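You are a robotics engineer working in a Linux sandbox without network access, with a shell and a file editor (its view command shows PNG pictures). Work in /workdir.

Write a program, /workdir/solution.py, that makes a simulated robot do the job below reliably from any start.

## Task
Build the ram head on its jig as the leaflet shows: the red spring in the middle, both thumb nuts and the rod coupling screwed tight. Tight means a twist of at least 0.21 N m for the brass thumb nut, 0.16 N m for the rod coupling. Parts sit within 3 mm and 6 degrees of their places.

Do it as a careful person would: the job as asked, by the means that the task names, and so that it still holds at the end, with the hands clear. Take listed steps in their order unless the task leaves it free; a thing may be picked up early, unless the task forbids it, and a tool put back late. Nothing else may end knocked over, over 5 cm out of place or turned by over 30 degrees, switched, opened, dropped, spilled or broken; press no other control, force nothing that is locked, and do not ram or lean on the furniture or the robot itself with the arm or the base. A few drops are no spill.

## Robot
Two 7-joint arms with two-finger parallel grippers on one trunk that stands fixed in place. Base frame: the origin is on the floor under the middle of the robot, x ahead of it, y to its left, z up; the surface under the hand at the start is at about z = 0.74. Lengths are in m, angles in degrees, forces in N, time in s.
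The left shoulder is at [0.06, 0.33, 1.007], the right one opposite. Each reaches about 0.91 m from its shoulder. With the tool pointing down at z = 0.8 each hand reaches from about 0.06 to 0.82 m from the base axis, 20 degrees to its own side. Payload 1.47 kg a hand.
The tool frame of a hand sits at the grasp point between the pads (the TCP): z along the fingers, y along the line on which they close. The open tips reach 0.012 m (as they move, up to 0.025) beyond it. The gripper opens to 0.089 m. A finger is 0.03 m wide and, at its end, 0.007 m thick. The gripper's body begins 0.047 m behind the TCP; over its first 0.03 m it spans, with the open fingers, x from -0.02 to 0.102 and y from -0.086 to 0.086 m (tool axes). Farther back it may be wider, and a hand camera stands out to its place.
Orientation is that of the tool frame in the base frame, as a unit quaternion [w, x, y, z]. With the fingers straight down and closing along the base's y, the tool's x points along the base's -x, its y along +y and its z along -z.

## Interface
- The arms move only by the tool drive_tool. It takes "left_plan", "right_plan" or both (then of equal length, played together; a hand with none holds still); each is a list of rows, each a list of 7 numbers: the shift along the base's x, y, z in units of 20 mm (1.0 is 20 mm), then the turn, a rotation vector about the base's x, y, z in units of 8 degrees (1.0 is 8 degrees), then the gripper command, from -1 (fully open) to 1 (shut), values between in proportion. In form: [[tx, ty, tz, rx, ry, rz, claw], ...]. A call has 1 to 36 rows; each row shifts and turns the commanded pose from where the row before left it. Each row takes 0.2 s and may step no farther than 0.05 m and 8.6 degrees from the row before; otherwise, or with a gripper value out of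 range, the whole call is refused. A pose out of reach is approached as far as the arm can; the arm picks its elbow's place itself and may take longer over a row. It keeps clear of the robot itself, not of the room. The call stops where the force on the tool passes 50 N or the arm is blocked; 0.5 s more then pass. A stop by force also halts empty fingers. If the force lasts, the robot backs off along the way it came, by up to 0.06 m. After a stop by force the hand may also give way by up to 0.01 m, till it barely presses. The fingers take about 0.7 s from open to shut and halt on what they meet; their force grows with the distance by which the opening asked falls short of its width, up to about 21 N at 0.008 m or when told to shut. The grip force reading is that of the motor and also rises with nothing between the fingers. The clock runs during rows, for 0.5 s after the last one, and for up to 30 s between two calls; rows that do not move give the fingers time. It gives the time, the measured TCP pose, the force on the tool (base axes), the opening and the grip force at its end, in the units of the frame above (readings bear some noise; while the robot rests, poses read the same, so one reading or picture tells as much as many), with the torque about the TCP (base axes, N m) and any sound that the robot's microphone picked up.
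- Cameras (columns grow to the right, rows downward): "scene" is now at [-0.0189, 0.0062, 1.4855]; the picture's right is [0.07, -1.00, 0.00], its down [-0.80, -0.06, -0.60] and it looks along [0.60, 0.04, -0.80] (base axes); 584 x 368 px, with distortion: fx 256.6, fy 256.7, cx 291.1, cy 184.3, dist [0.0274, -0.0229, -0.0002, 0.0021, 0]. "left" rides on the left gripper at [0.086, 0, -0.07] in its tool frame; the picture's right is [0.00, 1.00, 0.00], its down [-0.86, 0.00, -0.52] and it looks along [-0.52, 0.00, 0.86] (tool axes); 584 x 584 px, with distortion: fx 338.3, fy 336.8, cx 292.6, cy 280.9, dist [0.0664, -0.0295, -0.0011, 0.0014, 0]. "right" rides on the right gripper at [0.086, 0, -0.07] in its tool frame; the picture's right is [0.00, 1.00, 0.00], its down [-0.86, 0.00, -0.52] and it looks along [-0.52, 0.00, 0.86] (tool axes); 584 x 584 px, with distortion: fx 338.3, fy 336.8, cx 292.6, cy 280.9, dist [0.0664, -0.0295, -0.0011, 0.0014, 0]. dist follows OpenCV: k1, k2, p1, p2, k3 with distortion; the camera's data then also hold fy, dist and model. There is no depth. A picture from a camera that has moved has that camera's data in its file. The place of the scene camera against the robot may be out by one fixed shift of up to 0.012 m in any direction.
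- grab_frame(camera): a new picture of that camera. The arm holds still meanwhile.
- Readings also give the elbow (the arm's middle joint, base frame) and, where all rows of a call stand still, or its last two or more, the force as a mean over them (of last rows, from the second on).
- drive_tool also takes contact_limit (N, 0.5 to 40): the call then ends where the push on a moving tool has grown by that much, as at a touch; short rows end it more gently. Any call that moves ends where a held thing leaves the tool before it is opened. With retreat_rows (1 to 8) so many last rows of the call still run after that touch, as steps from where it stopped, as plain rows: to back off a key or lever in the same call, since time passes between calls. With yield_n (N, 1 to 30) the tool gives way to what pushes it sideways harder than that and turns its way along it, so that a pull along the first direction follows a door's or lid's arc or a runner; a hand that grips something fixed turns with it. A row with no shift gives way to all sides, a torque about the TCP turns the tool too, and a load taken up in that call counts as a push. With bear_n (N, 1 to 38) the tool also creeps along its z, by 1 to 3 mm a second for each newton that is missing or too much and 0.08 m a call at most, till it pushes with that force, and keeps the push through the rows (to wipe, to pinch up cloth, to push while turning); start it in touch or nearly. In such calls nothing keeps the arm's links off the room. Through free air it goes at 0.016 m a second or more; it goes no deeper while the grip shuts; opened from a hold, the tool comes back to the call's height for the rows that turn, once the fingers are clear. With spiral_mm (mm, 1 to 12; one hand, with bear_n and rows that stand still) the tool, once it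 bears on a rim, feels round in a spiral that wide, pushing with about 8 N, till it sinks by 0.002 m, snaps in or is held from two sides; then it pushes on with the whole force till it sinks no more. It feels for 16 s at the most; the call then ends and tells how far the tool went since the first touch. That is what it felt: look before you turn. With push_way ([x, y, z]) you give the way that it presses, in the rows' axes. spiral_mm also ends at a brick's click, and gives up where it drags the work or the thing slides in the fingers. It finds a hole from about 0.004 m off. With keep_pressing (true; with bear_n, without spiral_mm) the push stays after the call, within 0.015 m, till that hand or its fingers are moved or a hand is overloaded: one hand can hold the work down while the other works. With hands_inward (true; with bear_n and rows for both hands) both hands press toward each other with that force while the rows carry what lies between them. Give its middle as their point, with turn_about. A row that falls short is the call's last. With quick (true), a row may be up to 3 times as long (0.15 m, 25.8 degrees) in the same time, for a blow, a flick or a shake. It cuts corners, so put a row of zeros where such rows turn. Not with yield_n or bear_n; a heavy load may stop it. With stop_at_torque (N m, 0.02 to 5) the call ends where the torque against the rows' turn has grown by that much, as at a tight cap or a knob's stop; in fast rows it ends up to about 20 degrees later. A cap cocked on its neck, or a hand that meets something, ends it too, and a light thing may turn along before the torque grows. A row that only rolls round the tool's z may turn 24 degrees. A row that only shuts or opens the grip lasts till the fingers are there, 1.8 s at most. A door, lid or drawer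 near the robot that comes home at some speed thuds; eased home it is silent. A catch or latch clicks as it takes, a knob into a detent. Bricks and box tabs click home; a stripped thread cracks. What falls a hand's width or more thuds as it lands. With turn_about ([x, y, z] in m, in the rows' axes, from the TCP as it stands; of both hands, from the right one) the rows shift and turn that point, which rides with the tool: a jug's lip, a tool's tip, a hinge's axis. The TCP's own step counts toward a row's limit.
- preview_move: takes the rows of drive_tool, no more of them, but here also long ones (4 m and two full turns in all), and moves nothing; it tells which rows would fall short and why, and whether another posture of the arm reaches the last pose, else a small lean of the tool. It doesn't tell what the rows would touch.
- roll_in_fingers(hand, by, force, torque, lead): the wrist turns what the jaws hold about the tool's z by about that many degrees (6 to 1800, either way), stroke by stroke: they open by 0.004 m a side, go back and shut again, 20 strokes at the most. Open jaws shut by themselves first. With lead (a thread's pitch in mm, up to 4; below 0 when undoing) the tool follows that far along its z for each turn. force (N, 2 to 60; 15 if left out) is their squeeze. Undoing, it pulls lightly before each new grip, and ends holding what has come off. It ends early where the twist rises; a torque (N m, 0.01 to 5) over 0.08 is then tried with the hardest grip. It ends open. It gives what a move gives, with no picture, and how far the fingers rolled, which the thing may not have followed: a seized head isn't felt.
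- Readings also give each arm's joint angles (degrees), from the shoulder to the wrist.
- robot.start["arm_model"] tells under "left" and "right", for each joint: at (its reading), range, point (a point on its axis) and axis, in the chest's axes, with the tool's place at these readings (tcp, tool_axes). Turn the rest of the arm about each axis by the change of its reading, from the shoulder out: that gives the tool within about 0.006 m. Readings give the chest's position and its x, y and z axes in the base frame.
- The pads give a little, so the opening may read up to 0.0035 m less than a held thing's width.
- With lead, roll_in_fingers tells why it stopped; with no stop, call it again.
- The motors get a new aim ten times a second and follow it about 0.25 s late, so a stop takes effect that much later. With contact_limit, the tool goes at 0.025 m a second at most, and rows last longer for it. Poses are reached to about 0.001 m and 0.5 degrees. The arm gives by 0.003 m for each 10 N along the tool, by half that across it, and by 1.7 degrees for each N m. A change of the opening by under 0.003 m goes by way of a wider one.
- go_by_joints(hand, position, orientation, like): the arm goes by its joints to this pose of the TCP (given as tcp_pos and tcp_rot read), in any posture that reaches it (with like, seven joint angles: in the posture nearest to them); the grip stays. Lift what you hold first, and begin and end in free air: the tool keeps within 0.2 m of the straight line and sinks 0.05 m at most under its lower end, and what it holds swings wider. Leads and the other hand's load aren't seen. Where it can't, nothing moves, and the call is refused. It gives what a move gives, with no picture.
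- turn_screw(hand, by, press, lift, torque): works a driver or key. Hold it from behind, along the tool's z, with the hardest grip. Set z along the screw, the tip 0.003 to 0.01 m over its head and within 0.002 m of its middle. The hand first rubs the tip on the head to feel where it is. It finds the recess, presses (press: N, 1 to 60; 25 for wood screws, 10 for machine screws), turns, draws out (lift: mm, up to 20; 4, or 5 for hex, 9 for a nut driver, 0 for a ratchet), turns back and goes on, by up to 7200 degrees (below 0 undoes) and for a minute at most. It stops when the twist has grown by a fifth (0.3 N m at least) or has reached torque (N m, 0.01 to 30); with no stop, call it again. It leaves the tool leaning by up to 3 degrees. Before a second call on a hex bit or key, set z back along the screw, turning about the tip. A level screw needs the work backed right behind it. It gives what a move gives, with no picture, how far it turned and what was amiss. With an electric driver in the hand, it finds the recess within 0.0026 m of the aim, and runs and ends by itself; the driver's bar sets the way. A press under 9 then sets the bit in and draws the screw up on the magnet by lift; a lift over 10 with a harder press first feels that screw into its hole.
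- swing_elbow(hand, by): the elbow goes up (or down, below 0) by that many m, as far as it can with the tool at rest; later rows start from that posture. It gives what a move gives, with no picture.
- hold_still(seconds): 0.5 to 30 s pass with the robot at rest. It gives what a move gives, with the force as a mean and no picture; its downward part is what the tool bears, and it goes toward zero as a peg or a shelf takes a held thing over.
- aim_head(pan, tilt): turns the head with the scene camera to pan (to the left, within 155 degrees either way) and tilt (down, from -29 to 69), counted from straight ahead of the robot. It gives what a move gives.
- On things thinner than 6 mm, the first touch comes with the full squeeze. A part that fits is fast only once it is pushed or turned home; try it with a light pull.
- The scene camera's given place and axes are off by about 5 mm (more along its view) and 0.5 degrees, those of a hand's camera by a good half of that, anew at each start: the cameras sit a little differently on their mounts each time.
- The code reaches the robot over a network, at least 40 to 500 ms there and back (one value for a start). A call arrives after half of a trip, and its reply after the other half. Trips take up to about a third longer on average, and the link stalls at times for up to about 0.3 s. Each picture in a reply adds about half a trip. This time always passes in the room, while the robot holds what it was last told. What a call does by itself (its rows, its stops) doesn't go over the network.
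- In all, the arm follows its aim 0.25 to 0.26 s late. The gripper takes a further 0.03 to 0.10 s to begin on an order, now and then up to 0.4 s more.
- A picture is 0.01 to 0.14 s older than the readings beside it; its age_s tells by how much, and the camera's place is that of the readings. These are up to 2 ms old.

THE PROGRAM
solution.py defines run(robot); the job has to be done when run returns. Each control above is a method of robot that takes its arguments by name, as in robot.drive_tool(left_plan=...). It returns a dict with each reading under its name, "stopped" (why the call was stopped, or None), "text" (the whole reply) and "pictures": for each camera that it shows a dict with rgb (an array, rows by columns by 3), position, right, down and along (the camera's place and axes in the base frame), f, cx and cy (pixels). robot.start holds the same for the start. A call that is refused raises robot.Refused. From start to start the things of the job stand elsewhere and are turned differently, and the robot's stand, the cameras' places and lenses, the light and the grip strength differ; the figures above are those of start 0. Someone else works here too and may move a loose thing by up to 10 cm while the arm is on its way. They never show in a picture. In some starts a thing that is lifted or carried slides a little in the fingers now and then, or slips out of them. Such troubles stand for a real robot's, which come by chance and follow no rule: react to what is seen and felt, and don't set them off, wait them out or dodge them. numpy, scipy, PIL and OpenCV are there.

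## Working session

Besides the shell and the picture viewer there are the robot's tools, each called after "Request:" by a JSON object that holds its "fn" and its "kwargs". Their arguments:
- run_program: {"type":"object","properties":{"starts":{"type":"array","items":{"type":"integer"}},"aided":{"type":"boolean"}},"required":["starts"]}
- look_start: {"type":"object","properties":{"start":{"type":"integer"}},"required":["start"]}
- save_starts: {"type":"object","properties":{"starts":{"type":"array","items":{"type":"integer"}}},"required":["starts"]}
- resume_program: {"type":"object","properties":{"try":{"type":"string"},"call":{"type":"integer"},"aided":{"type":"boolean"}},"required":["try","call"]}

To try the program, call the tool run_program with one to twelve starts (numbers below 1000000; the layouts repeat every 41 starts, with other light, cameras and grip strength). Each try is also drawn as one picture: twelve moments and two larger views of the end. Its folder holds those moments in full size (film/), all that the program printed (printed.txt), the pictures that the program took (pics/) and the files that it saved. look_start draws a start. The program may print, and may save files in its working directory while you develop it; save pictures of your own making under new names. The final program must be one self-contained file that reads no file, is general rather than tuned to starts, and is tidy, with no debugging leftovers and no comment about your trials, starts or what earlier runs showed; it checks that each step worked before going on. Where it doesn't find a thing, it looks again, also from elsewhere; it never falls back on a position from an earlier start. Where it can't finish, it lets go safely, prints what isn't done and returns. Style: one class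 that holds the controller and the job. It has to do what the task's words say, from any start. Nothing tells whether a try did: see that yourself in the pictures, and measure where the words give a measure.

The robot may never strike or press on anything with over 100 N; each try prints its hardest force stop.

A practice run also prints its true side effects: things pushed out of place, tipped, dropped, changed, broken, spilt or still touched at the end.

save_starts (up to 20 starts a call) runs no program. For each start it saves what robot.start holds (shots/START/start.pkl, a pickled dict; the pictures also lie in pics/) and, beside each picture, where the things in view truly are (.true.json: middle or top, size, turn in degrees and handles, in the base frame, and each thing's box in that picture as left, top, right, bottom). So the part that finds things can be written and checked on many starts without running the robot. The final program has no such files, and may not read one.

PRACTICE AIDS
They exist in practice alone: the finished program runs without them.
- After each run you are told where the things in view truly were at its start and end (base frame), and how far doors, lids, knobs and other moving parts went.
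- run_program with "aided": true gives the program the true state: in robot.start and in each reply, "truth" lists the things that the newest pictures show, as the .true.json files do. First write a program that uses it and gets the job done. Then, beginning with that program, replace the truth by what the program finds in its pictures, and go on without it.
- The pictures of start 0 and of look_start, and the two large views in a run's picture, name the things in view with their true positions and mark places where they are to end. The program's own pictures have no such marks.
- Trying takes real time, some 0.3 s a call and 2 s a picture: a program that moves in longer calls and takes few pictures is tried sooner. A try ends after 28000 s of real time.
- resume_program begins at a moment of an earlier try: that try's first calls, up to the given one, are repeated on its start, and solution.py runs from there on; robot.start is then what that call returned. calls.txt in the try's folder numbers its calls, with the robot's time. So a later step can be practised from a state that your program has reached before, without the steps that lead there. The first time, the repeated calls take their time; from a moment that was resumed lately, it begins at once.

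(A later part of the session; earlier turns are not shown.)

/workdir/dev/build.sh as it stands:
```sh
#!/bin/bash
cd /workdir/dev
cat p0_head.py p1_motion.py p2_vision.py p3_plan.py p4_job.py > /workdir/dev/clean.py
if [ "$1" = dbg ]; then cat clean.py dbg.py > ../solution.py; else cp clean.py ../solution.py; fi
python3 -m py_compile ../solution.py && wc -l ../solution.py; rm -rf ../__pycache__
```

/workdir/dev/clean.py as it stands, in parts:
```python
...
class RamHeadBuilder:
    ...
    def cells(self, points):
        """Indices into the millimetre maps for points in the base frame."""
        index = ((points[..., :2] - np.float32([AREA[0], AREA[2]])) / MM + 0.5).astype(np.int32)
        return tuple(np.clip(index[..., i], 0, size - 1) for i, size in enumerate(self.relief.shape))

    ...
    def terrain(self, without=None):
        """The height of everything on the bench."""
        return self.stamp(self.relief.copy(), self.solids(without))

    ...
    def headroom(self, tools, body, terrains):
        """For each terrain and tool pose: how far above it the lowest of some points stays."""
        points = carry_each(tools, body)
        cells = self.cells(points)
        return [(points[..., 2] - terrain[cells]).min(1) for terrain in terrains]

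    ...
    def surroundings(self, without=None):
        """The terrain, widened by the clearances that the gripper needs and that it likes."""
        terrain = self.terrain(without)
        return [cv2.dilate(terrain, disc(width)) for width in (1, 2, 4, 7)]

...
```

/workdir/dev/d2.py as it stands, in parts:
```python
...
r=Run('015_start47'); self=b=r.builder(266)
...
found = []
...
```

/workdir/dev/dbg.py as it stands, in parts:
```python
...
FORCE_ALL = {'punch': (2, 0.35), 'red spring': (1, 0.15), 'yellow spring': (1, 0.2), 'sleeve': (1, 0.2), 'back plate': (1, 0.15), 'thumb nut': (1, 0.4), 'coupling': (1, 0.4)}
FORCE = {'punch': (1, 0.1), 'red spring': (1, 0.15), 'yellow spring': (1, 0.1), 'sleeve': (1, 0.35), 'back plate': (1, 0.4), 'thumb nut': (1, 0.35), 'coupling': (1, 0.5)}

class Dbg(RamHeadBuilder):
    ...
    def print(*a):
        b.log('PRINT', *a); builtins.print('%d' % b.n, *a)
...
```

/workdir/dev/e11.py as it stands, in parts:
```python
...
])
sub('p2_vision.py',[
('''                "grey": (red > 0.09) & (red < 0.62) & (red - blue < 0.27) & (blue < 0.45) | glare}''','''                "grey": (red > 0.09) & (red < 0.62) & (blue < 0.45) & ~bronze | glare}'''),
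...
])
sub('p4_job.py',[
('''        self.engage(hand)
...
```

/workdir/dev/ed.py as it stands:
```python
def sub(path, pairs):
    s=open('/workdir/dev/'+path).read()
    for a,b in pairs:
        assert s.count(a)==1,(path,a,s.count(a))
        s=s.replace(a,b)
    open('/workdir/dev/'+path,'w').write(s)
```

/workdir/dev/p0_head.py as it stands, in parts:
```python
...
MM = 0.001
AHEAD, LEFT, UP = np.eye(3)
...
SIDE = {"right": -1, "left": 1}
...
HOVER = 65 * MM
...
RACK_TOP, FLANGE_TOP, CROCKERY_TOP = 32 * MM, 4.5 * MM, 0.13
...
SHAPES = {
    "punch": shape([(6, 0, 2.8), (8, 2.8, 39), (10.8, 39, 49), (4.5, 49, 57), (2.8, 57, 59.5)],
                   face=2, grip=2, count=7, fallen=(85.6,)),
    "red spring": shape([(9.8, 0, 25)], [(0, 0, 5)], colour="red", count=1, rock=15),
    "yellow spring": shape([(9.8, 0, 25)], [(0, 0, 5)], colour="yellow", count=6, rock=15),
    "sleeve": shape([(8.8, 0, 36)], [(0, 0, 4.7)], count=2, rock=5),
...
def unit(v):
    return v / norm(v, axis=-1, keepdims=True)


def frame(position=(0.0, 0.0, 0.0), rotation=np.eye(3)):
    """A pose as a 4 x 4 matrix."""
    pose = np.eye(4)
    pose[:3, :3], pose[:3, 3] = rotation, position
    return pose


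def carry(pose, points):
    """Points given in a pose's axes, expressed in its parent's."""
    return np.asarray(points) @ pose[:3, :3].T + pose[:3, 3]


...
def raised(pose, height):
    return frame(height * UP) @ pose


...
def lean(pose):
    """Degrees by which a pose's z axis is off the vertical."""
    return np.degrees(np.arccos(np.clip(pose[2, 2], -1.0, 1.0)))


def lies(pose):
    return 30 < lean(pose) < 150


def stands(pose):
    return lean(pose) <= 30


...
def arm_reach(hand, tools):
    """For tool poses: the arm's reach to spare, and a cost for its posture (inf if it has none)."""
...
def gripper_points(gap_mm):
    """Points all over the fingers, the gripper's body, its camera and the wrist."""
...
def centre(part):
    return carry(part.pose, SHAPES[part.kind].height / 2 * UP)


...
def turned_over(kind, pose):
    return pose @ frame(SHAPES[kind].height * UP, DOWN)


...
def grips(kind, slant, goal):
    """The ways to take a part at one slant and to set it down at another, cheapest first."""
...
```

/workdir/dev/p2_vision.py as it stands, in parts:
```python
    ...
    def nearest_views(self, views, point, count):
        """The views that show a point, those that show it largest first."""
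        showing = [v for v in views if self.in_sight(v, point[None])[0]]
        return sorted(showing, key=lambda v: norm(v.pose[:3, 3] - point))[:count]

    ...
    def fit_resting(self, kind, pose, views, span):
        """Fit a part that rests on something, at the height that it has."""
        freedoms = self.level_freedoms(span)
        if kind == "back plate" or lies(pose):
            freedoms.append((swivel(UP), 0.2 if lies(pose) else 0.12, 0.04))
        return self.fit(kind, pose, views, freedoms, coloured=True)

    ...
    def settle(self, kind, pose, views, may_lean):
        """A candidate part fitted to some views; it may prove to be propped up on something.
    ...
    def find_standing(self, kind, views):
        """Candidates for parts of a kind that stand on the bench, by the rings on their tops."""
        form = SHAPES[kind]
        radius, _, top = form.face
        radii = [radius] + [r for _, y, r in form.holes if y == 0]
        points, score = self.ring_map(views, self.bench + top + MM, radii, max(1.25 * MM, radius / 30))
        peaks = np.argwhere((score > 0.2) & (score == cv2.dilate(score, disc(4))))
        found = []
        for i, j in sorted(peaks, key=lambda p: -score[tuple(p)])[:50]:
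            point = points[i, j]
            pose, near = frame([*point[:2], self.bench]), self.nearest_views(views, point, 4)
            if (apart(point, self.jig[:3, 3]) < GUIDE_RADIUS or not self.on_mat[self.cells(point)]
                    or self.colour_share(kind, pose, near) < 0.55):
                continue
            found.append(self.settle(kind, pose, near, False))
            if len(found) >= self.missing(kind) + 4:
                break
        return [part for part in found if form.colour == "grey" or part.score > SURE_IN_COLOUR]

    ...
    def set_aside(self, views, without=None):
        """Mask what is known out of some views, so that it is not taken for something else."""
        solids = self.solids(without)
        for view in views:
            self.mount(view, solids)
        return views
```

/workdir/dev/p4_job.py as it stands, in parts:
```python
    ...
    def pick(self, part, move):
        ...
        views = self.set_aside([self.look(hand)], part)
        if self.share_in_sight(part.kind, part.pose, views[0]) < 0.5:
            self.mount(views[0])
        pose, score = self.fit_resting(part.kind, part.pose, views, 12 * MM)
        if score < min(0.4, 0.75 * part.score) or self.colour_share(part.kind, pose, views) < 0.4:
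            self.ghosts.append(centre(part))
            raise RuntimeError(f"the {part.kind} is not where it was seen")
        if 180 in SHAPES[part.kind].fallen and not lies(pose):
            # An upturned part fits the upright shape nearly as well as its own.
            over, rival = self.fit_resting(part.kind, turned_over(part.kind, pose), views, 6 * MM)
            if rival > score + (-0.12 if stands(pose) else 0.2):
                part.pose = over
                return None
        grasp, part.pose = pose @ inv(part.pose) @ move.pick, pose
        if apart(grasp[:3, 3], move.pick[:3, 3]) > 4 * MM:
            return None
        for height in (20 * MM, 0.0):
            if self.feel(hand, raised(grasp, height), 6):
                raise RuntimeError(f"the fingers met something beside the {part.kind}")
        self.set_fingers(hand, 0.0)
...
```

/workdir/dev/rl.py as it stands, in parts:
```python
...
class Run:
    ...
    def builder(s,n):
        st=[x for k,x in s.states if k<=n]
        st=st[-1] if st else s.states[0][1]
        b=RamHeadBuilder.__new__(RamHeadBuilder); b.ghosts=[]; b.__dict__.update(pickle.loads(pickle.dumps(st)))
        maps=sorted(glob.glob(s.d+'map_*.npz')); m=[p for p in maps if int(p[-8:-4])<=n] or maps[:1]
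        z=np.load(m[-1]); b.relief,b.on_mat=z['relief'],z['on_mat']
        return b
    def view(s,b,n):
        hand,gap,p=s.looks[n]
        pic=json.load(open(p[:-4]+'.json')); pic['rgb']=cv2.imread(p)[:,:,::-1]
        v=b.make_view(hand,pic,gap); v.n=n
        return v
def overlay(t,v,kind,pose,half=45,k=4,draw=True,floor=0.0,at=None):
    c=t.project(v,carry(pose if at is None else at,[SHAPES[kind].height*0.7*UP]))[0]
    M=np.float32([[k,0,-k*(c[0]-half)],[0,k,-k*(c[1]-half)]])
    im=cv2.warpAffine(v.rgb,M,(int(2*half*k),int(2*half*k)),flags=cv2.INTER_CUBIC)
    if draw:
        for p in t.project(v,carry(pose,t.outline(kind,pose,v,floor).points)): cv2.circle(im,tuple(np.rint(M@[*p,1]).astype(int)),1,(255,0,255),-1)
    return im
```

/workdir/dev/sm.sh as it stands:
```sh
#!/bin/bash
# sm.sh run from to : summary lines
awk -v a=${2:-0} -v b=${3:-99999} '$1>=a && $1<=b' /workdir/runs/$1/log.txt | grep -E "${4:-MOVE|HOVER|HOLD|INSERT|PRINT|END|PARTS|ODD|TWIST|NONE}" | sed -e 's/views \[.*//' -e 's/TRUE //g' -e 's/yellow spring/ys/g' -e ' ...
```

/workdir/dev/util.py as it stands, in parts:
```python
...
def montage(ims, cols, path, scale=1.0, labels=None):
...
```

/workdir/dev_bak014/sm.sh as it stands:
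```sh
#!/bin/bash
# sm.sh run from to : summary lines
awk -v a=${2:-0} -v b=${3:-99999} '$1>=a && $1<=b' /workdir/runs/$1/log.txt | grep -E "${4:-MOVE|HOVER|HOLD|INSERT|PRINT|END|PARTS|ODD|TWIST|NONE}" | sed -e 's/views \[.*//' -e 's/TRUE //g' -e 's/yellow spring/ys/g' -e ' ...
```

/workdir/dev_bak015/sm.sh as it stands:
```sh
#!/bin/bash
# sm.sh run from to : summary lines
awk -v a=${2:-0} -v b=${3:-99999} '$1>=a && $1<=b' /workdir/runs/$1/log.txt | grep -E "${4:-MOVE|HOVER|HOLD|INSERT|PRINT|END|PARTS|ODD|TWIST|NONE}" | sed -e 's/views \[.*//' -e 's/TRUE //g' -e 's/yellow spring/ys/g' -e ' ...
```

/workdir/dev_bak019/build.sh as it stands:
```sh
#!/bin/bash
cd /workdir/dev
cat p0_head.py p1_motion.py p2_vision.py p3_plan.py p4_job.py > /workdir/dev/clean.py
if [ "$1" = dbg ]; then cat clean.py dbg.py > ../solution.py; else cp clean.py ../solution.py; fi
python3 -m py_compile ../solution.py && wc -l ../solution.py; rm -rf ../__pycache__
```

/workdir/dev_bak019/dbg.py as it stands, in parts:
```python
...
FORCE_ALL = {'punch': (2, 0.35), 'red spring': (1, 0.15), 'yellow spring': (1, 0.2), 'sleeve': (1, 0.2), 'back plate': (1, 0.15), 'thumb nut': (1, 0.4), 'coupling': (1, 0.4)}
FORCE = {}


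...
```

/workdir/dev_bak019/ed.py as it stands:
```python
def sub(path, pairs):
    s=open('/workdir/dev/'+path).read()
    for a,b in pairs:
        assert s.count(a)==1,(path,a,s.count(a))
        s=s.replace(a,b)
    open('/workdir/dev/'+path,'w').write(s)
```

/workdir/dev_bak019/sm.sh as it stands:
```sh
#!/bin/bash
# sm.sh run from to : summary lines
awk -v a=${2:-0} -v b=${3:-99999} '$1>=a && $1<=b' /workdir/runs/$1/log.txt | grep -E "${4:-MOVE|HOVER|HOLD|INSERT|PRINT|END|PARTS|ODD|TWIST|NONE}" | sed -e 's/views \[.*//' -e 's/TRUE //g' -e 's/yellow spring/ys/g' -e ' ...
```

```bash
cd /workdir/dev; ls /workdir/runs | tail -32; cat > g1.py <<'EOF'
from rl import *
import os
for name in sorted(os.listdir('/workdir/runs')):
    if name[:3] < '017' or not os.path.exists('/workdir/runs/%s/notes.pkl'%name): continue
    try: r=Run(name)
    except Exception as e: print(name,e); continue
    for nt in r.notes:
        if nt['tag']!='hover' or nt['kind'] not in ('coupling','thumb nut') or lies(nt['pose']): continue
        b=r.builder(nt['n'])
        try: v=r.view(b,nt['n'])
        except KeyError: continue
        kind=nt['kind']
        part=min(b.loose,key=lambda p: norm(p.pose[:3,3]-nt['before'][:3,3]))
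        b.set_aside([v],part)
        pose,score=b.fit_resting(kind,nt['before'],[v],12*MM)
        over,rival=b.fit_resting(kind,turned_over(kind,pose),[v],6*MM)
        tr=nt['truth']; t=''
        if tr:
            c=carry(pose,SHAPES[kind].height/2*UP); a=min(tr,key=lambda a:norm(np.array(a['centre'])-c)); t='%s d%.0f tilt %s'%(a['name'],norm(np.array(a['centre'])-c)*1000,a.get('tilt'))
        view_ang=np.degrees(np.arccos(unit(v.pose[:3,3]-pose[:3,3])[2]))
        print(name,nt['n'],kind,'lean %.0f'%lean(pose),'score %.2f rival %.2f diff %.2f'%(score,rival,rival-score),'ang %.0f'%view_ang,t)
EOF
python3 g1.py 2>&1 | sort -k3,3 -k6,6 | cut -c1-140
```

```text
015_start55
015_start56
016_start52
017_start101
017_start82
017_start83
017_start86
017_start87
017_start92
017_start94
017_start95
017_start98
017_start99
018_start0
019_start86
019_start88
019_start91
019_start92
019_start93
019_start96
020_start100
020_start84
020_start85
020_start89
020_start90
020_start97
021_start100
021_start125
021_start130
021_start131
021_start138
021_start85
017_start101 464 coupling lean 0 score 0.88 rival 0.48 diff -0.41 ang 28 ram punch d325 tilt 0
017_start82 970 coupling lean 0 score 0.82 rival 0.46 diff -0.36 ang 28 ram punch d337 tilt 0
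017_start83 917 coupling lean 0 score 0.88 rival 0.51 diff -0.38 ang 27 ram punch d255 tilt 0
017_start83 965 coupling lean 0 score 0.92 rival 0.50 diff -0.42 ang 28 ram punch d106 tilt 0
017_start86 666 coupling lean 0 score 0.89 rival 0.47 diff -0.42 ang 28 spacer sleeve d308 tilt 0
017_start86 713 coupling lean 0 score 0.87 rival 0.47 diff -0.40 ang 28 spacer sleeve d314 tilt 0
017_start87 480 coupling lean 0 score 0.86 rival 0.68 diff -0.17 ang 20 spacer sleeve d251 tilt 0
017_start94 512 coupling lean 0 score 0.88 rival 0.51 diff -0.37 ang 28 ram punch d130 tilt 0
017_start95 796 coupling lean 0 score 0.89 rival 0.45 diff -0.44 ang 27 spacer sleeve d300 tilt 0
017_start98 467 coupling lean 0 score 0.91 rival 0.74 diff -0.16 ang 12 ram punch d199 tilt 0
017_start99 512 coupling lean 0 score 0.91 rival 0.50 diff -0.41 ang 28 spacer sleeve d237 tilt 0
019_start86 653 coupling lean 0 score 0.89 rival 0.47 diff -0.42 ang 28 ram punch d330 tilt 0
019_start88 685 coupling lean 0 score 0.85 rival 0.62 diff -0.23 ang 23 spacer sleeve d238 tilt 0
019_start91 467 coupling lean 0 score 0.88 rival 0.46 diff -0.41 ang 28 ram punch d288 tilt 0
019_start92 472 coupling lean 0 score 0.92 rival 0.49 diff -0.43 ang 28 spacer sleeve d104 tilt 0
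019_start93 571 coupling lean 0 score 0.81 rival 0.64 diff -0.17 ang 22 spacer sleeve d225 tilt 0
019_start96 807 coupling lean 0 score 0.86 rival 0.44 diff -0.42 ang 27 ram punch d332 tilt 0
020_start100 828 coupling lean 0 score 0.83 rival 0.51 diff -0.31 ang 24 ram punch d341 tilt 0
020_start85 869 coupling lean 0 score 0.90 rival 0.48 diff -0.42 ang 29 spacer sleeve d276 tilt 0
020_start90 1190 coupling lean 0 score 0.88 rival 0.46 diff -0.42 ang 28 ram punch d239 tilt 0
020_start97 1647 coupling lean 0 score 0.88 rival 0.68 diff -0.20 ang 23 ram punch d235 tilt 0
020_start97 1746 coupling lean 0 score 0.88 rival 0.49 diff -0.39 ang 28 ram punch d181 tilt 0
021_start100 774 coupling lean 0 score 0.86 rival 0.52 diff -0.34 ang 24 ram punch d340 tilt 0
021_start100 865 coupling lean 0 score 0.87 rival 0.50 diff -0.37 ang 27 ram punch d198 tilt 0
021_start125 1026 coupling lean 0 score 0.94 rival 0.52 diff -0.42 ang 28 ram punch d230 tilt 0
021_start125 1029 coupling lean 0 score 0.92 rival 0.53 diff -0.39 ang 26 ram punch d230 tilt 0
021_start125 899 coupling lean 0 score 0.86 rival 0.82 diff -0.04 ang 17 spacer sleeve d293 tilt 0
021_start125 902 coupling lean 180 score 0.85 rival 0.93 diff 0.08 ang 7 spacer sleeve d291 tilt 0
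021_start125 905 coupling lean 180 score 0.85 rival 0.93 diff 0.08 ang 7 spacer sleeve d291 tilt 0
021_start130 466 coupling lean 0 score 0.84 rival 0.51 diff -0.33 ang 23 spacer sleeve d273 tilt 0
021_start138 1050 coupling lean 0 score 0.97 rival 0.44 diff -0.53 ang 31 spacer sleeve d235 tilt 0
021_start85 648 coupling lean 0 score 0.90 rival 0.53 diff -0.37 ang 28 spacer sleeve d275 tilt 0
017_start101 396 thumb nut lean 0 score 1.21 rival 0.80 diff -0.41 ang 26 ram punch d159 tilt 0
017_start101 430 thumb nut lean 0 score 1.20 rival 0.77 diff -0.43 ang 20 ram punch d140 tilt 0
017_start82 902 thumb nut lean 0 score 1.08 rival 0.74 diff -0.34 ang 28 ram punch d206 tilt 0
017_start82 936 thumb nut lean 0 score 1.13 rival 0.79 diff -0.33 ang 27 ram punch d188 tilt 0
017_start83 802 thumb nut lean 0 score 1.13 rival 0.77 diff -0.36 ang 27 ram punch d128 tilt 0
017_start83 848 thumb nut lean 0 score 1.06 rival 0.72 diff -0.34 ang 27 ram punch d129 tilt 0
017_start83 882 thumb nut lean 0 score 1.01 rival 0.72 diff -0.30 ang 27 ram punch d108 tilt 0
017_start86 597 thumb nut lean 0 score 1.17 rival 0.79 diff -0.38 ang 27 spacer sleeve d141 tilt 0
017_start86 631 thumb nut lean 0 score 1.18 rival 0.78 diff -0.40 ang 23 spacer sleeve d231 tilt 0
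017_start87 411 thumb nut lean 0 score 1.13 rival 0.77 diff -0.36 ang 26 spacer sleeve d168 tilt 0
017_start87 445 thumb nut lean 0 score 1.11 rival 0.81 diff -0.30 ang 13 ram punch d121 tilt 0
017_start94 445 thumb nut lean 0 score 1.16 rival 0.79 diff -0.38 ang 28 ram punch d118 tilt 0
017_start94 478 thumb nut lean 0 score 1.20 rival 0.82 diff -0.39 ang 19 ram punch d164 tilt 0
017_start95 728 thumb nut lean 0 score 1.00 rival 0.73 diff -0.27 ang 27 brass thumb nut d185 tilt 0
017_start95 762 thumb nut lean 0 score 1.08 rival 0.75 diff -0.33 ang 27 brass thumb nut d1 tilt 0
017_start98 398 thumb nut lean 0 score 1.15 rival 0.79 diff -0.36 ang 28 spacer sleeve d138 tilt 0
017_start98 432 thumb nut lean 0 score 1.15 rival 0.84 diff -0.31 ang 7 ram punch d156 tilt 0
017_start99 444 thumb nut lean 0 score 1.16 rival 0.80 diff -0.36 ang 28 spacer sleeve d122 tilt 0
017_start99 478 thumb nut lean 0 score 1.22 rival 0.79 diff -0.43 ang 22 ram punch d129 tilt 0
019_start86 538 thumb nut lean 0 score 1.15 rival 0.79 diff -0.36 ang 28 ram punch d148 tilt 0
019_start86 584 thumb nut lean 0 score 1.18 rival 0.78 diff -0.39 ang 28 ram punch d86 tilt 0
019_start86 618 thumb nut lean 0 score 1.08 rival 0.72 diff -0.37 ang 23 ram punch d236 tilt 0
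019_start88 531 thumb nut lean 0 score 1.12 rival 0.79 diff -0.33 ang 28 spacer sleeve d199 tilt 0
019_start88 565 thumb nut lean 0 score 1.15 rival 0.79 diff -0.36 ang 24 ram punch d185 tilt 0
019_start88 611 thumb nut lean 0 score 1.03 rival 1.00 diff -0.03 ang 19 spacer sleeve d141 tilt 0
019_start88 651 thumb nut lean 0 score 1.09 rival 0.75 diff -0.34 ang 27 ram punch d167 tilt 0
019_start91 398 thumb nut lean 0 score 1.10 rival 0.77 diff -0.33 ang 28 ram punch d114 tilt 0
019_start91 432 thumb nut lean 0 score 1.13 rival 0.80 diff -0.32 ang 28 ram punch d199 tilt 0
019_start92 400 thumb nut lean 0 score 1.06 rival 0.75 diff -0.31 ang 28 ram punch d114 tilt 0
019_start92 437 thumb nut lean 0 score 1.18 rival 0.81 diff -0.37 ang 28 spacer sleeve d224 tilt 0
019_start93 503 thumb nut lean 0 score 1.08 rival 0.77 diff -0.31 ang 27 spacer sleeve d138 tilt 0
019_start93 537 thumb nut lean 0 score 1.04 rival 0.72 diff -0.32 ang 18 ram punch d191 tilt 0
019_start96 721 thumb nut lean 0 score 1.08 rival 0.77 diff -0.31 ang 27 ram punch d214 tilt 0
019_start96 772 thumb nut lean 0 score 1.11 rival 0.76 diff -0.35 ang 27 ram punch d110 tilt 0
020_start100 709 thumb nut lean 0 score 1.10 rival 0.74 diff -0.36 ang 27 ram punch d149 tilt 0
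020_start100 757 thumb nut lean 0 score 1.14 rival 0.77 diff -0.37 ang 27 ram punch d184 tilt 0
020_start100 793 thumb nut lean 0 score 1.14 rival 0.77 diff -0.38 ang 27 ram punch d96 tilt 0
020_start84 638 thumb nut lean 0 score 1.11 rival 0.75 diff -0.36 ang 22 brass thumb nut d89 tilt 0
020_start84 687 thumb nut lean 0 score 0.97 rival 0.98 diff 0.00 ang 19 spacer sleeve d118 tilt 0
020_start84 691 thumb nut lean 0 score 1.12 rival 0.75 diff -0.37 ang 19 brass thumb nut d1 tilt 0
020_start85 801 thumb nut lean 0 score 1.09 rival 0.76 diff -0.33 ang 28 brass thumb nut d124 tilt 0
020_start85 835 thumb nut lean 0 score 1.14 rival 0.80 diff -0.35 ang 28 brass thumb nut d0 tilt 0
020_start89 1024 thumb nut lean 0 score 0.54 rival 0.49 diff -0.06 ang 20 brass thumb nut d3 tilt 90
020_start89 1075 thumb nut lean 0 score 0.63 rival 0.53 diff -0.09 ang 23 brass thumb nut d6 tilt 90
020_start89 830 thumb nut lean 0 score 1.14 rival 0.79 diff -0.36 ang 25 brass thumb nut d117 tilt 0
020_start89 864 thumb nut lean 0 score 1.15 rival 0.82 diff -0.34 ang 9 brass thumb nut d1 tilt 0
020_start89 911 thumb nut lean 0 score 0.97 rival 0.95 diff -0.02 ang 12 brass thumb nut d1 tilt 180
020_start89 973 thumb nut lean 0 score 0.69 rival 0.61 diff -0.08 ang 22 brass thumb nut d1 tilt 90
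020_start90 1036 thumb nut lean 0 score 1.09 rival 0.71 diff -0.38 ang 25 ram punch d116 tilt 0
020_start90 1070 thumb nut lean 0 score 1.14 rival 0.77 diff -0.37 ang 23 ram punch d258 tilt 0
020_start90 1116 thumb nut lean 0 score 1.00 rival 1.00 diff 0.00 ang 22 ram punch d264 tilt 0
020_start90 1156 thumb nut lean 0 score 1.12 rival 0.77 diff -0.34 ang 27 ram punch d161 tilt 0
020_start97 1301 thumb nut lean 0 score 1.09 rival 0.76 diff -0.33 ang 27 ram punch d132 tilt 0
020_start97 1351 thumb nut lean 0 score 1.07 rival 0.72 diff -0.35 ang 27 ram punch d163 tilt 0
020_start97 1418 thumb nut lean 0 score 0.74 rival 1.01 diff 0.26 ang 28 ram punch d123 tilt 0
020_start97 1475 thumb nut lean 0 score 1.05 rival 0.72 diff -0.33 ang 28 ram punch d275 tilt 0
020_start97 1478 thumb nut lean 0 score 1.09 rival 0.75 diff -0.34 ang 27 ram punch d275 tilt 0
020_start97 1613 thumb nut lean 0 score 1.19 rival 0.81 diff -0.38 ang 28 ram punch d179 tilt 0
021_start100 616 thumb nut lean 0 score 1.14 rival 0.79 diff -0.36 ang 27 ram punch d149 tilt 0
021_start100 666 thumb nut lean 0 score 1.10 rival 0.74 diff -0.35 ang 28 ram punch d184 tilt 0
021_start100 700 thumb nut lean 0 score 0.95 rival 1.02 diff 0.07 ang 27 ram punch d113 tilt 0
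021_start100 740 thumb nut lean 0 score 1.15 rival 0.79 diff -0.36 ang 28 ram punch d161 tilt 0
021_start125 828 thumb nut lean 0 score 1.20 rival 0.79 diff -0.41 ang 22 brass thumb nut d88 tilt 0
021_start125 863 thumb nut lean 0 score 1.19 rival 0.82 diff -0.37 ang 13 brass thumb nut d2 tilt 0
021_start130 398 thumb nut lean 0 score 1.11 rival 0.75 diff -0.35 ang 25 brass thumb nut d120 tilt 0
021_start130 432 thumb nut lean 0 score 1.14 rival 0.85 diff -0.29 ang 10 brass thumb nut d1 tilt 0
021_start138 918 thumb nut lean 0 score 1.14 rival 0.77 diff -0.37 ang 28 ram punch d134 tilt 0
021_start138 970 thumb nut lean 0 score 1.04 rival 0.72 diff -0.32 ang 28 spacer sleeve d148 tilt 0
021_start85 580 thumb nut lean 0 score 1.07 rival 0.74 diff -0.33 ang 28 brass thumb nut d1 tilt 0
021_start85 614 thumb nut lean 0 score 1.13 rival 0.78 diff -0.36 ang 28 brass thumb nut d1 tilt 0
019_start88 615 thumb nut lean 180 score 1.05 rival 1.22 diff 0.16 ang 6 spacer sleeve d139 tilt 0
020_start89 1027 thumb nut lean 180 score 0.55 rival 0.64 diff 0.10 ang 5 brass thumb nut d3 tilt 90
020_start89 1080 thumb nut lean 180 score 0.51 rival 0.56 diff 0.05 ang 7 ram punch d248 tilt 0
020_start89 1083 thumb nut lean 180 score 0.48 rival 0.55 diff 0.06 ang 6 ram punch d248 tilt 0
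020_start89 915 thumb nut lean 180 score 1.03 rival 1.19 diff 0.16 ang 7 brass thumb nut d1 tilt 180
020_start89 976 thumb nut lean 180 score 0.48 rival 0.50 diff 0.03 ang 6 brass thumb nut d1 tilt 90
020_start90 1120 thumb nut lean 180 score 1.03 rival 1.20 diff 0.16 ang 6 ram punch d263 tilt 0
020_start97 1423 thumb nut lean 180 score 1.02 rival 1.17 diff 0.15 ang 6 ram punch d123 tilt 0
021_start100 705 thumb nut lean 180 score 1.05 rival 1.22 diff 0.17 ang 5 ram punch d111 tilt 0
```

```bash
cd /workdir/dev; ./sm.sh 021_start125 0 420 'PARTS|ODD|MOVE|HOVER|PRINT|part punch' | cut -c1-170 | tail -50; grep PARTS /workdir/runs/021_start125/log.txt | cut -c1-220
```

```text
 117 305.0 ODDpunch [0.653, 0.191, 0.75] tilt 85
 117 305.0 PARTS 490s jig [0.7097 0.0703 0.7415] yaw 0.04 missing {'punch': 1} 
 117 305.0 part punch [0.5751 0.0308 0.7415] lean 0 score 0.97
 117 305.0 part punch [0.5616 0.1054 0.7415] lean 0 score 0.92
 117 305.0 part punch [0.7103 0.4506 0.7415] lean 0 score 0.85
 117 305.0 part punch [0.5788 0.1629 0.7415] lean 0 score 0.83
 117 305.0 part punch [0.4939 0.2364 0.7415] lean 0 score 0.81
 117 305.0 ODD punch [0.6481 0.2209 0.7493] lean 86 score 0.62
 117 305.0 MOVE punch #0 left SEAT cost 0.4 from [0.575 0.031 0.798] yaw 70 tilt 3 to [0.709 0.071 0.82 ] yaw 150 tilt 3 across 0 depth 12.0 (7s, real 791)
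 120 339.4 HOVER punch score 0.88 col 1.00 shift [-0.5 -0.4 0. ] punch err [-0.4 -0.6 1.3] tilt 0
 135 363.1 MOVE punch #1 left SEAT cost 1.0 from [0.491 0.238 0.802] yaw 160 tilt 12 to [0.748 0.072 0.824] yaw 150 tilt 12 across 0 depth 8.5 (24s, real 849)
 138 377.3 HOVER punch score 0.88 col 1.00 shift [-0. -0. 0.] punch err [-0.2 -0.6 1.3] tilt 0
 153 399.5 MOVE punch #2 left SEAT cost 0.5 from [0.709 0.451 0.802] yaw 180 tilt 5 to [0.729 0.107 0.824] yaw 140 tilt 5 across 0 depth 8.5 (2s, real 900)
 157 406.8 HOVER punch score 0.87 col 1.00 shift [ 0.5 -0. 0. ] punch err [-0.2 -0.4 1.3] tilt 0
 172 431.7 MOVE punch #3 left SEAT cost 0.2 from [0.579 0.163 0.798] yaw 140 tilt 0 to [0.689 0.106 0.82 ] yaw 210 tilt 0 across 0 depth 12.0 (1s, real 947)
 176 437.2 HOVER punch score 0.84 col 1.00 shift [-0. 0.5 0. ] punch err [-0.2 -0.6 1.3] tilt 0
 191 459.5 MOVE punch #4 left SEAT cost 0.0 from [0.562 0.105 0.798] yaw 210 tilt 0 to [0.668 0.07 0.82 ] yaw 210 tilt 0 across 0 depth 12.0 (0s, real 985)
 194 463.4 HOVER punch score 0.86 col 1.00 shift [-1.1 -0.7 0. ] punch err [-0.5 -0.3 1.3] tilt 0
 209 485.2 MOVE punch #5 left stop 86>86 w22 p14 cost 0.9 from [0.653 0.186 0.771] yaw 278 tilt -0 to [0.463 0.009 0.771] yaw 250 tilt -0 across -9 depth 6.5 (4s, real 10
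 213 494.9 HOVER punch score 0.67 col 1.00 shift [ 0.5 -0.5 0. ] punch err [-0.5 -0. 1.6] tilt 85
 225 514.1 MOVE punch #5 left stop 86>0 w22 p14 cost 4.3 from [ 0.458 -0.005 0.775] yaw 70 tilt -30 to [ 0.441 -0.141 0.793] yaw 60 tilt 56 across 6 depth 3.0 (1s, real 1
 229 522.2 HOVER punch score 0.75 col 1.00 shift [ 0.9 -2.4 0. ] punch err [-0.7 -0.9 1.6] tilt 85
 241 542.8 MOVE punch #5 left SEAT cost 0.3 from [ 0.43 -0.16 0.798] yaw 60 tilt 2 to [0.689 0.035 0.82 ] yaw 150 tilt 2 across 0 depth 12.0 (0s, real 1102)
 244 546.7 HOVER punch score 0.88 col 1.00 shift [-1.8 -1. 0. ] punch err [ 0.2 -1. 1.3] tilt 0
 259 571.1 PRINT Setback: no loose punch was found
 297 624.7 PARTS 24s jig [0.7097 0.0703 0.7415] yaw 0.04 missing {} 
 297 624.7 part punch [0.6527 0.424 0.7444] lean 0 score 0.74
 297 624.7 MOVE punch #6 left SEAT cost 3.1 from [0.643 0.428 0.807] yaw 160 tilt 30 to [0.73 0.045 0.826] yaw 90 tilt 30 across 0 depth 3.5 (7s, real 1277)
 302 664.3 HOVER punch score 0.91 col 1.00 shift [-0.1 -0.2 0. ] punch err [-0.4 -0.3 0.2] tilt 0
 306 671.8 PRINT Setback: the part slipped out of the fingers
 343 719.2 PARTS 22s jig [0.7097 0.0703 0.7415] yaw 0.04 missing {} 
 343 719.2 part punch [0.6513 0.424 0.7415] lean 0 score 0.68
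 343 719.2 MOVE punch #6 left SEAT cost 3.9 from [0.659 0.427 0.807] yaw 200 tilt -20 to [0.73 0.042 0.829] yaw 270 tilt -20 across 0 depth 2.0 (7s, real 1417)
 348 759.0 HOVER punch score 0.58 col 1.00 shift [-3.5 -0.9 0. ] punch err [-3.2 -1. -2.7] tilt 0
 389 816.9 PRINT Setback: the punch would not go down at its place
 391 822.5 PRINT Setback: the part slipped out of the fingers
 117  305.0 PARTS 490s jig [0.7097 0.0703 0.7415] yaw 0.04 missing {'punch': 1} views [4, 7, 10, 13, 16, 19, 24, 27, 30, 33, 36, 39, 42, 45, 48, 51, 56, 59, 62, 65]
 297  624.7 PARTS 24s jig [0.7097 0.0703 0.7415] yaw 0.04 missing {} views [262, 265, 268, 271, 274, 277, 282, 285, 288, 291, 294, 297]
 343  719.2 PARTS 22s jig [0.7097 0.0703 0.7415] yaw 0.04 missing {} views [309, 312, 315, 318, 321, 324, 328, 331, 334, 337, 340, 343]
 490 1081.7 PARTS 385s jig [0.7097 0.0703 0.7415] yaw 0.04 missing {} views [394, 397, 400, 403, 406, 409, 414, 417, 420, 423, 426, 429]
 587 1376.0 PARTS 370s jig [0.7097 0.0703 0.7415] yaw 0.04 missing {} views [500, 503, 506, 509, 512, 515, 520, 523, 526, 529, 532, 535]
1004 2538.3 PARTS 256s jig [0.7097 0.0703 0.7415] yaw 0.04 missing {} views [927, 930, 933, 936, 939, 942, 947, 950, 953, 956, 959, 962]
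```

```bash
cd /workdir/dev; cat > g2.py <<'EOF'
from rl import *
r=Run('021_start125')
for n,vs in ((117,[4, 7, 10, 13, 16, 19, 24, 27, 30, 33, 36, 39, 42, 45, 48, 51, 56, 59, 62, 65]),(297,[262, 265, 268, 271, 274, 277, 282, 285, 288, 291, 294, 297]),(343,[309, 312, 315, 318, 321, 324, 328, 331, 334, 337, 340, 343])):
    b=r.builder(n); b.loose=[p for p in b.loose if p.kind=='back plate']
    views=b.set_aside([r.view(b,k) for k in vs])
    pt=np.array([0.6527,0.424,b.bench+0.049])
    print(n,'relief',b.relief[b.cells(pt)]-b.bench, [round(float(b.relief[b.cells(pt+[dx,dy,0])]-b.bench),4) for dx,dy in ((0.006,0),(-0.006,0),(0,0.006),(0,-0.006))])
    near=b.nearest_views(views,pt,4)
    for z in (0,0.003,0.0045):
        c=b.settle('punch',frame([0.6527,0.424,b.bench+z]),near,False)
        print('  ',z,c.pose[:3,3],round(c.score,2), round(b.fit_resting('punch',frame([0.6527,0.424,b.bench+z]),near,3*MM)[1],2))
    print([ (c.pose[:3,3].round(3).tolist(),round(c.score,2)) for c in b.find_standing('punch',views) if c.score>0.4])
    if n==117: cv2.imwrite('/tmp/o.png',montage([overlay(b,v,'punch',frame([0.6527,0.424,b.bench+0.003]),half=60,k=3)[:,:,::-1] for v in near],4))
EOF
python3 g2.py
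```

```text
117 relief 0.03199998074267618 [-0.0, 0.032, -0.0, 0.032]
   0 [0.6523 0.4236 0.7415] 0.58 0.47
   0.003 [0.6526 0.424  0.7445] 0.68 0.67
   0.0045 [0.6522 0.4234 0.746 ] 0.64 0.58
[([0.652, 0.424, 0.742], np.float64(0.58)), ([0.71, 0.451, 0.742], np.float64(0.85)), ([0.575, 0.031, 0.742], np.float64(0.97)), ([0.562, 0.105, 0.742], np.float64(0.92)), ([0.494, 0.236, 0.742], np.float64(0.81)), ([0.579, 0.163, 0.742], np.float64(0.83))]Traceback (most recent call last):
  File "/workdir/dev/g2.py", line 13, in <module>
    if n==117: cv2.imwrite('/tmp/o.png',montage([overlay(b,v,'punch',frame([0.6527,0.424,b.bench+0.003]),half=60,k=3)[:,:,::-1] for v in near],4))
                                        ~~~~~~~^^^^^^^^^^^^^^^^^^^^^^^^^^^^^^^^^^^^^^^^^^^^^^^^^^^^^^^^^^^^^^^^^^^^^^^^^^^^^^^^^^^^^^^^^^^^^^^^^^
TypeError: montage() missing 1 required positional argument: 'path'
```

```bash
cd /workdir/dev; cat > /tmp/e.py <<'EOF'
from ed import sub
sub('p2_vision.py',[("""            found.append(self.settle(kind, pose, near, False))
""","""            lifts = (0.0, FLANGE_TOP)[:1 + (self.relief[self.cells(point)] > self.bench + MM)]
            options = [self.settle(kind, raised(pose, lift), near, False) for lift in lifts]
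            found.append(max(options, key=lambda part: part.score))
"""),
('''"""Candidates for parts of a kind that stand on the bench, by the rings on their tops."""''',
 '''"""Candidates for parts that stand on the bench or the rack's flange, by the rings on their tops."""''')])
sub('p4_job.py',[("""            # An upturned part fits the upright shape nearly as well as its own.
            over, rival = self.fit_resting(part.kind, turned_over(part.kind, pose), views, 6 * MM)
            if rival > score + (-0.12 if stands(pose) else 0.2):
""","""            # An upturned nut fits the upright shape nearly as well as its own.
            over, rival = self.fit_resting(part.kind, turned_over(part.kind, pose), views, 6 * MM)
            if rival - score > (0.2 if not stands(pose) else -0.12 if part.kind == "thumb nut" else 0.04):
""")])
EOF
PYTHONPATH=. python3 /tmp/e.py; sed -i '$d' g2.py; python3 g2.py; awk 'length>110' p*.py | head
```

```text
117 relief 0.03199998074267618 [-0.0, 0.032, -0.0, 0.032]
   0 [0.6523 0.4236 0.7415] 0.58 0.47
   0.003 [0.6526 0.424  0.7445] 0.68 0.67
   0.0045 [0.6522 0.4234 0.746 ] 0.64 0.58
[([0.652, 0.423, 0.746], np.float64(0.64)), ([0.71, 0.451, 0.742], np.float64(0.85)), ([0.575, 0.031, 0.742], np.float64(0.97)), ([0.562, 0.105, 0.742], np.float64(0.92)), ([0.494, 0.236, 0.742], np.float64(0.81)), ([0.579, 0.163, 0.742], np.float64(0.83))]
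297 relief 0.03199998074267618 [-0.0, 0.032, -0.0, 0.032]
   0 [0.6527 0.424  0.7444] 0.74 0.53
   0.003 [0.6526 0.424  0.7445] 0.74 0.76
   0.0045 [0.6523 0.4239 0.746 ] 0.73 0.69
[([0.653, 0.424, 0.744], np.float64(0.74))]
343 relief 0.03199998074267618 [-0.0, 0.032, -0.0, 0.032]
   0 [0.6513 0.4239 0.7415] 0.68 0.57
   0.003 [0.6513 0.4243 0.7445] 0.67 0.69
   0.0045 [0.6513 0.4236 0.746 ] 0.67 0.6
[([0.651, 0.424, 0.742], np.float64(0.68))]
R=np.arange(1,form.radius/MM+2.01,0.25 if form.radius<0.03 else 0.5)*MM; Z=np.arange(-2,form.height/MM+3,0.5)*MM
    for z in (z0,z1): cv2.circle(im,(int(((r_-R[0])/(0.25*MM)+0.5)*k),int(((z-Z[0])/(0.5*MM)+0.5)*2*k)),4,(255,255,255),1)
```

```bash
cd /workdir/dev; cat > g3.py <<'EOF'
from rl import *
for name,n in (('021_start85',704),('021_start131',292)):
    r=Run(name); b=r.builder(n)
    print(name,'jig',b.jig[:3,3])
    for p in b.loose:
        if lean(p.pose)>5:
            print(p.kind,p.pose[:3,3],centre(p),'lean',lean(p.pose),'axis',p.pose[:3,2])
            t=b.terrain(p); c=b.cells(centre(p))
            print((1000*(t[c[0]-60:c[0]+81:10,c[1]-60:c[1]+61:10]-b.bench)).round().astype(int))
            T=b.surroundings(p)
            for hand in SIDE:
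                best=[]
                poses=p.pose[None]
                for goal in (round(lean(p.pose)),20,0):
                  n_reach=0;rooms=[]
                  for g in grips(p.kind,round(lean(p.pose)),goal):
                    picks=poses@inv(g.hold)
                    sp,st=zip(*(arm_reach(hand,raised(picks,h)) for h in (0,HOVER)))
                    if np.min(sp)>0.003 and np.max(st)<np.inf:
                        n_reach+=1
                        rooms.append(b.headroom(picks,gripper_points(round((g.width+g.play)/MM)),T)[0][0])
                  print(hand,goal,len(grips(p.kind,round(lean(p.pose)),goal)),'reach',n_reach,'best room',np.round(sorted(rooms)[-3:],4))
EOF
python3 g3.py
```

```text
021_start85 jig [ 0.6104 -0.0298  0.7399]
coupling [ 0.7527 -0.0422  0.7551] [ 0.7365 -0.0473  0.7551] lean 90.0 axis [-0.9533 -0.3021  0.    ]
[[ 11  11  11  11  11  95  95  95  95  95  95  95  11]
 [ 11  11  11  11  11  11  11  11  11  11  11  11  11]
 [ 11  11  11  11  11  11  11  11  11  11  11  11  11]
 [  0   0   0   0   0   0   0   0   0   0   0   0   0]
 [  0   0   0   0   0   0   0   0   0   0   0   0   0]
 [  0   0   0   0   0   0   0   0   0   0   0   0   0]
 [  0   0   0   0   0   0   0   0   0   0   0   0   0]
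 [  0   0   0   0   0   0   0   0   0   0   0   0   0]
 [  0   0   0   0   0   0   0   0   0   0   0   0   0]
 [  0   0   0   0   0   0   0   0   0   0   0  35  35]
 [ 44  44  44  49  49  49  52  55  58  58  58  64  64]
 [ 72  72  72  78  78  78  81  84  87  87  87  93  93]
 [102 102 102 107 107 107 110 113 116 116 116 122 122]
 [131 131 131 136 136 136 139 142 145 145 145 151 151]
 [159 159 159 165 165 165 168 171 174 174 174 180 180]]
right 90 3382 reach 320 best room [-0.0247 -0.0218 -0.0218]
right 20 18 reach 8 best room [-0.0539 -0.0474 -0.0468]
right 0 4 reach 2 best room [-0.0718 -0.0713]
left 90 3382 reach 752 best room [-0.0247 -0.0218 -0.0218]
left 20 18 reach 16 best room [-0.0539 -0.0474 -0.0468]
left 0 4 reach 4 best room [-0.0915 -0.0718 -0.0713]
021_start131 jig [ 0.6604 -0.08    0.74  ]
punch [ 0.5557 -0.0694  0.7492] [ 0.5748 -0.0485  0.7584] lean 72.0 axis [0.6424 0.7013 0.309 ]
[[ 0  0  0  0  0  0  0  0  0  0  0  0  0]
 [ 0  0  0  0  0  0  0  0  0  0  0  0  0]
 [ 0  0  0  0  0  0  0  0  0  0  0  0  0]
 [ 0  0  0  0  0  0  0  0  0  0  0  0  0]
 [ 0  0  0  0  0  0  0  0  0  0  0  0  0]
 [ 0  0  0  0  0  0  0  0  0  0  0  0  0]
 [11 11 11 11 11 11 11 11 11 11 11 11  0]
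 [11 11 11 51 11 11 11 11 11 11 11 11  0]
 [51 51 51 51 51 51 51 11 11 11 11 11  0]
 [51 51 51 51 51 51 51 51 51 11 11 11  0]
 [51 51 62 70 51 51 51 51 51 11 11 11  0]
 [51 51 62 62 51 51 51 51 51 51 11 11  0]
 [62 51 51 51 51 51 62 62 51 51 51 11  0]
 [62 51 51 51 51 51 62 62 51 51 51 11  0]
 [51 51 62 62 51 51 51 51 51 51 51 11  0]]
right 72 3594 reach 2354 best room [0.0054 0.0069 0.0069]
right 20 40 reach 20 best room [-0.0352 -0.0349 -0.0347]
right 0 14 reach 4 best room [-0.0404 -0.0404 -0.0394]
left 72 3594 reach 2562 best room [0.0048 0.0054 0.0069]
left 20 40 reach 40 best room [-0.0352 -0.0349 -0.0347]
left 0 14 reach 14 best room [-0.0404 -0.0404 -0.0394]
```

```bash
cd /workdir/dev; cat > /tmp/e.py <<'EOF'
from ed import sub
sub('p2_vision.py',[("""            lifts = (0.0, FLANGE_TOP)[:1 + (self.relief[self.cells(point)] > self.bench + MM)]
            options = [self.settle(kind, raised(pose, lift), near, False) for lift in lifts]
            found.append(max(options, key=lambda part: part.score))
""","""            if self.relief[self.cells(point)] > self.bench + MM:
                pose = max(pose, raised(pose, FLANGE_TOP),
                           key=lambda option: self.fit_resting(kind, option, near, 3 * MM)[1])
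            found.append(self.settle(kind, pose, near, False))
""")])
sub('dbg.py',[("FORCE = {'punch': (1, 0.1)","FORCE = {}\nFORCE_SOME = {'punch': (1, 0.1)")])
EOF
PYTHONPATH=. python3 /tmp/e.py; python3 g2.py | grep '^\[' | cut -c1-100; ./build.sh dbg; grep -n '^FORCE' ../solution.py | cut -c1-60; grep -n truth ../solution.py | cut -c1-120; tail -2 /tmp/mon.txt; nproc
```

```text
[([0.652, 0.423, 0.746], np.float64(0.64)), ([0.71, 0.451, 0.742], np.float64(0.85)), ([0.575, 0.031
[([0.652, 0.424, 0.746], np.float64(0.73))]
[([0.651, 0.424, 0.746], np.float64(0.66))]
1868 ../solution.py
1695:FORCE_ALL = {'punch': (2, 0.35), 'red spring': (1, 0.15
1696:FORCE = {}
1697:FORCE_SOME = {'punch': (1, 0.1), 'red spring': (1, 0.15
1703:        self.f = open('log.txt', 'w'); self.n = 0; self.hunting = False; self.truth = []; self.T0 = time.time(); se
1726:        self.truth = r.get('truth', [])
1727:        if isinstance(self.truth, dict): self.truth = self.truth.get('things', [])
1728:        v = self.make_view(hand, r["pictures"][hand], self.gap(hand)); v.n = self.n; v.truth = self.truth
1734:        if not self.truth: return ''
1735:        n = min(self.truth, key=lambda a: norm(np.array(a['centre']) - c))
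1746:            pickle.dump(dict(tag=tag, kind=kind, pose=pose, score=score, before=before, n=views[0].n, hand=views[0]
1775:            for a in getattr(v, 'truth', []):
08:54:52 771 0 0.35
08:55:22 368 0 0.38
2
```

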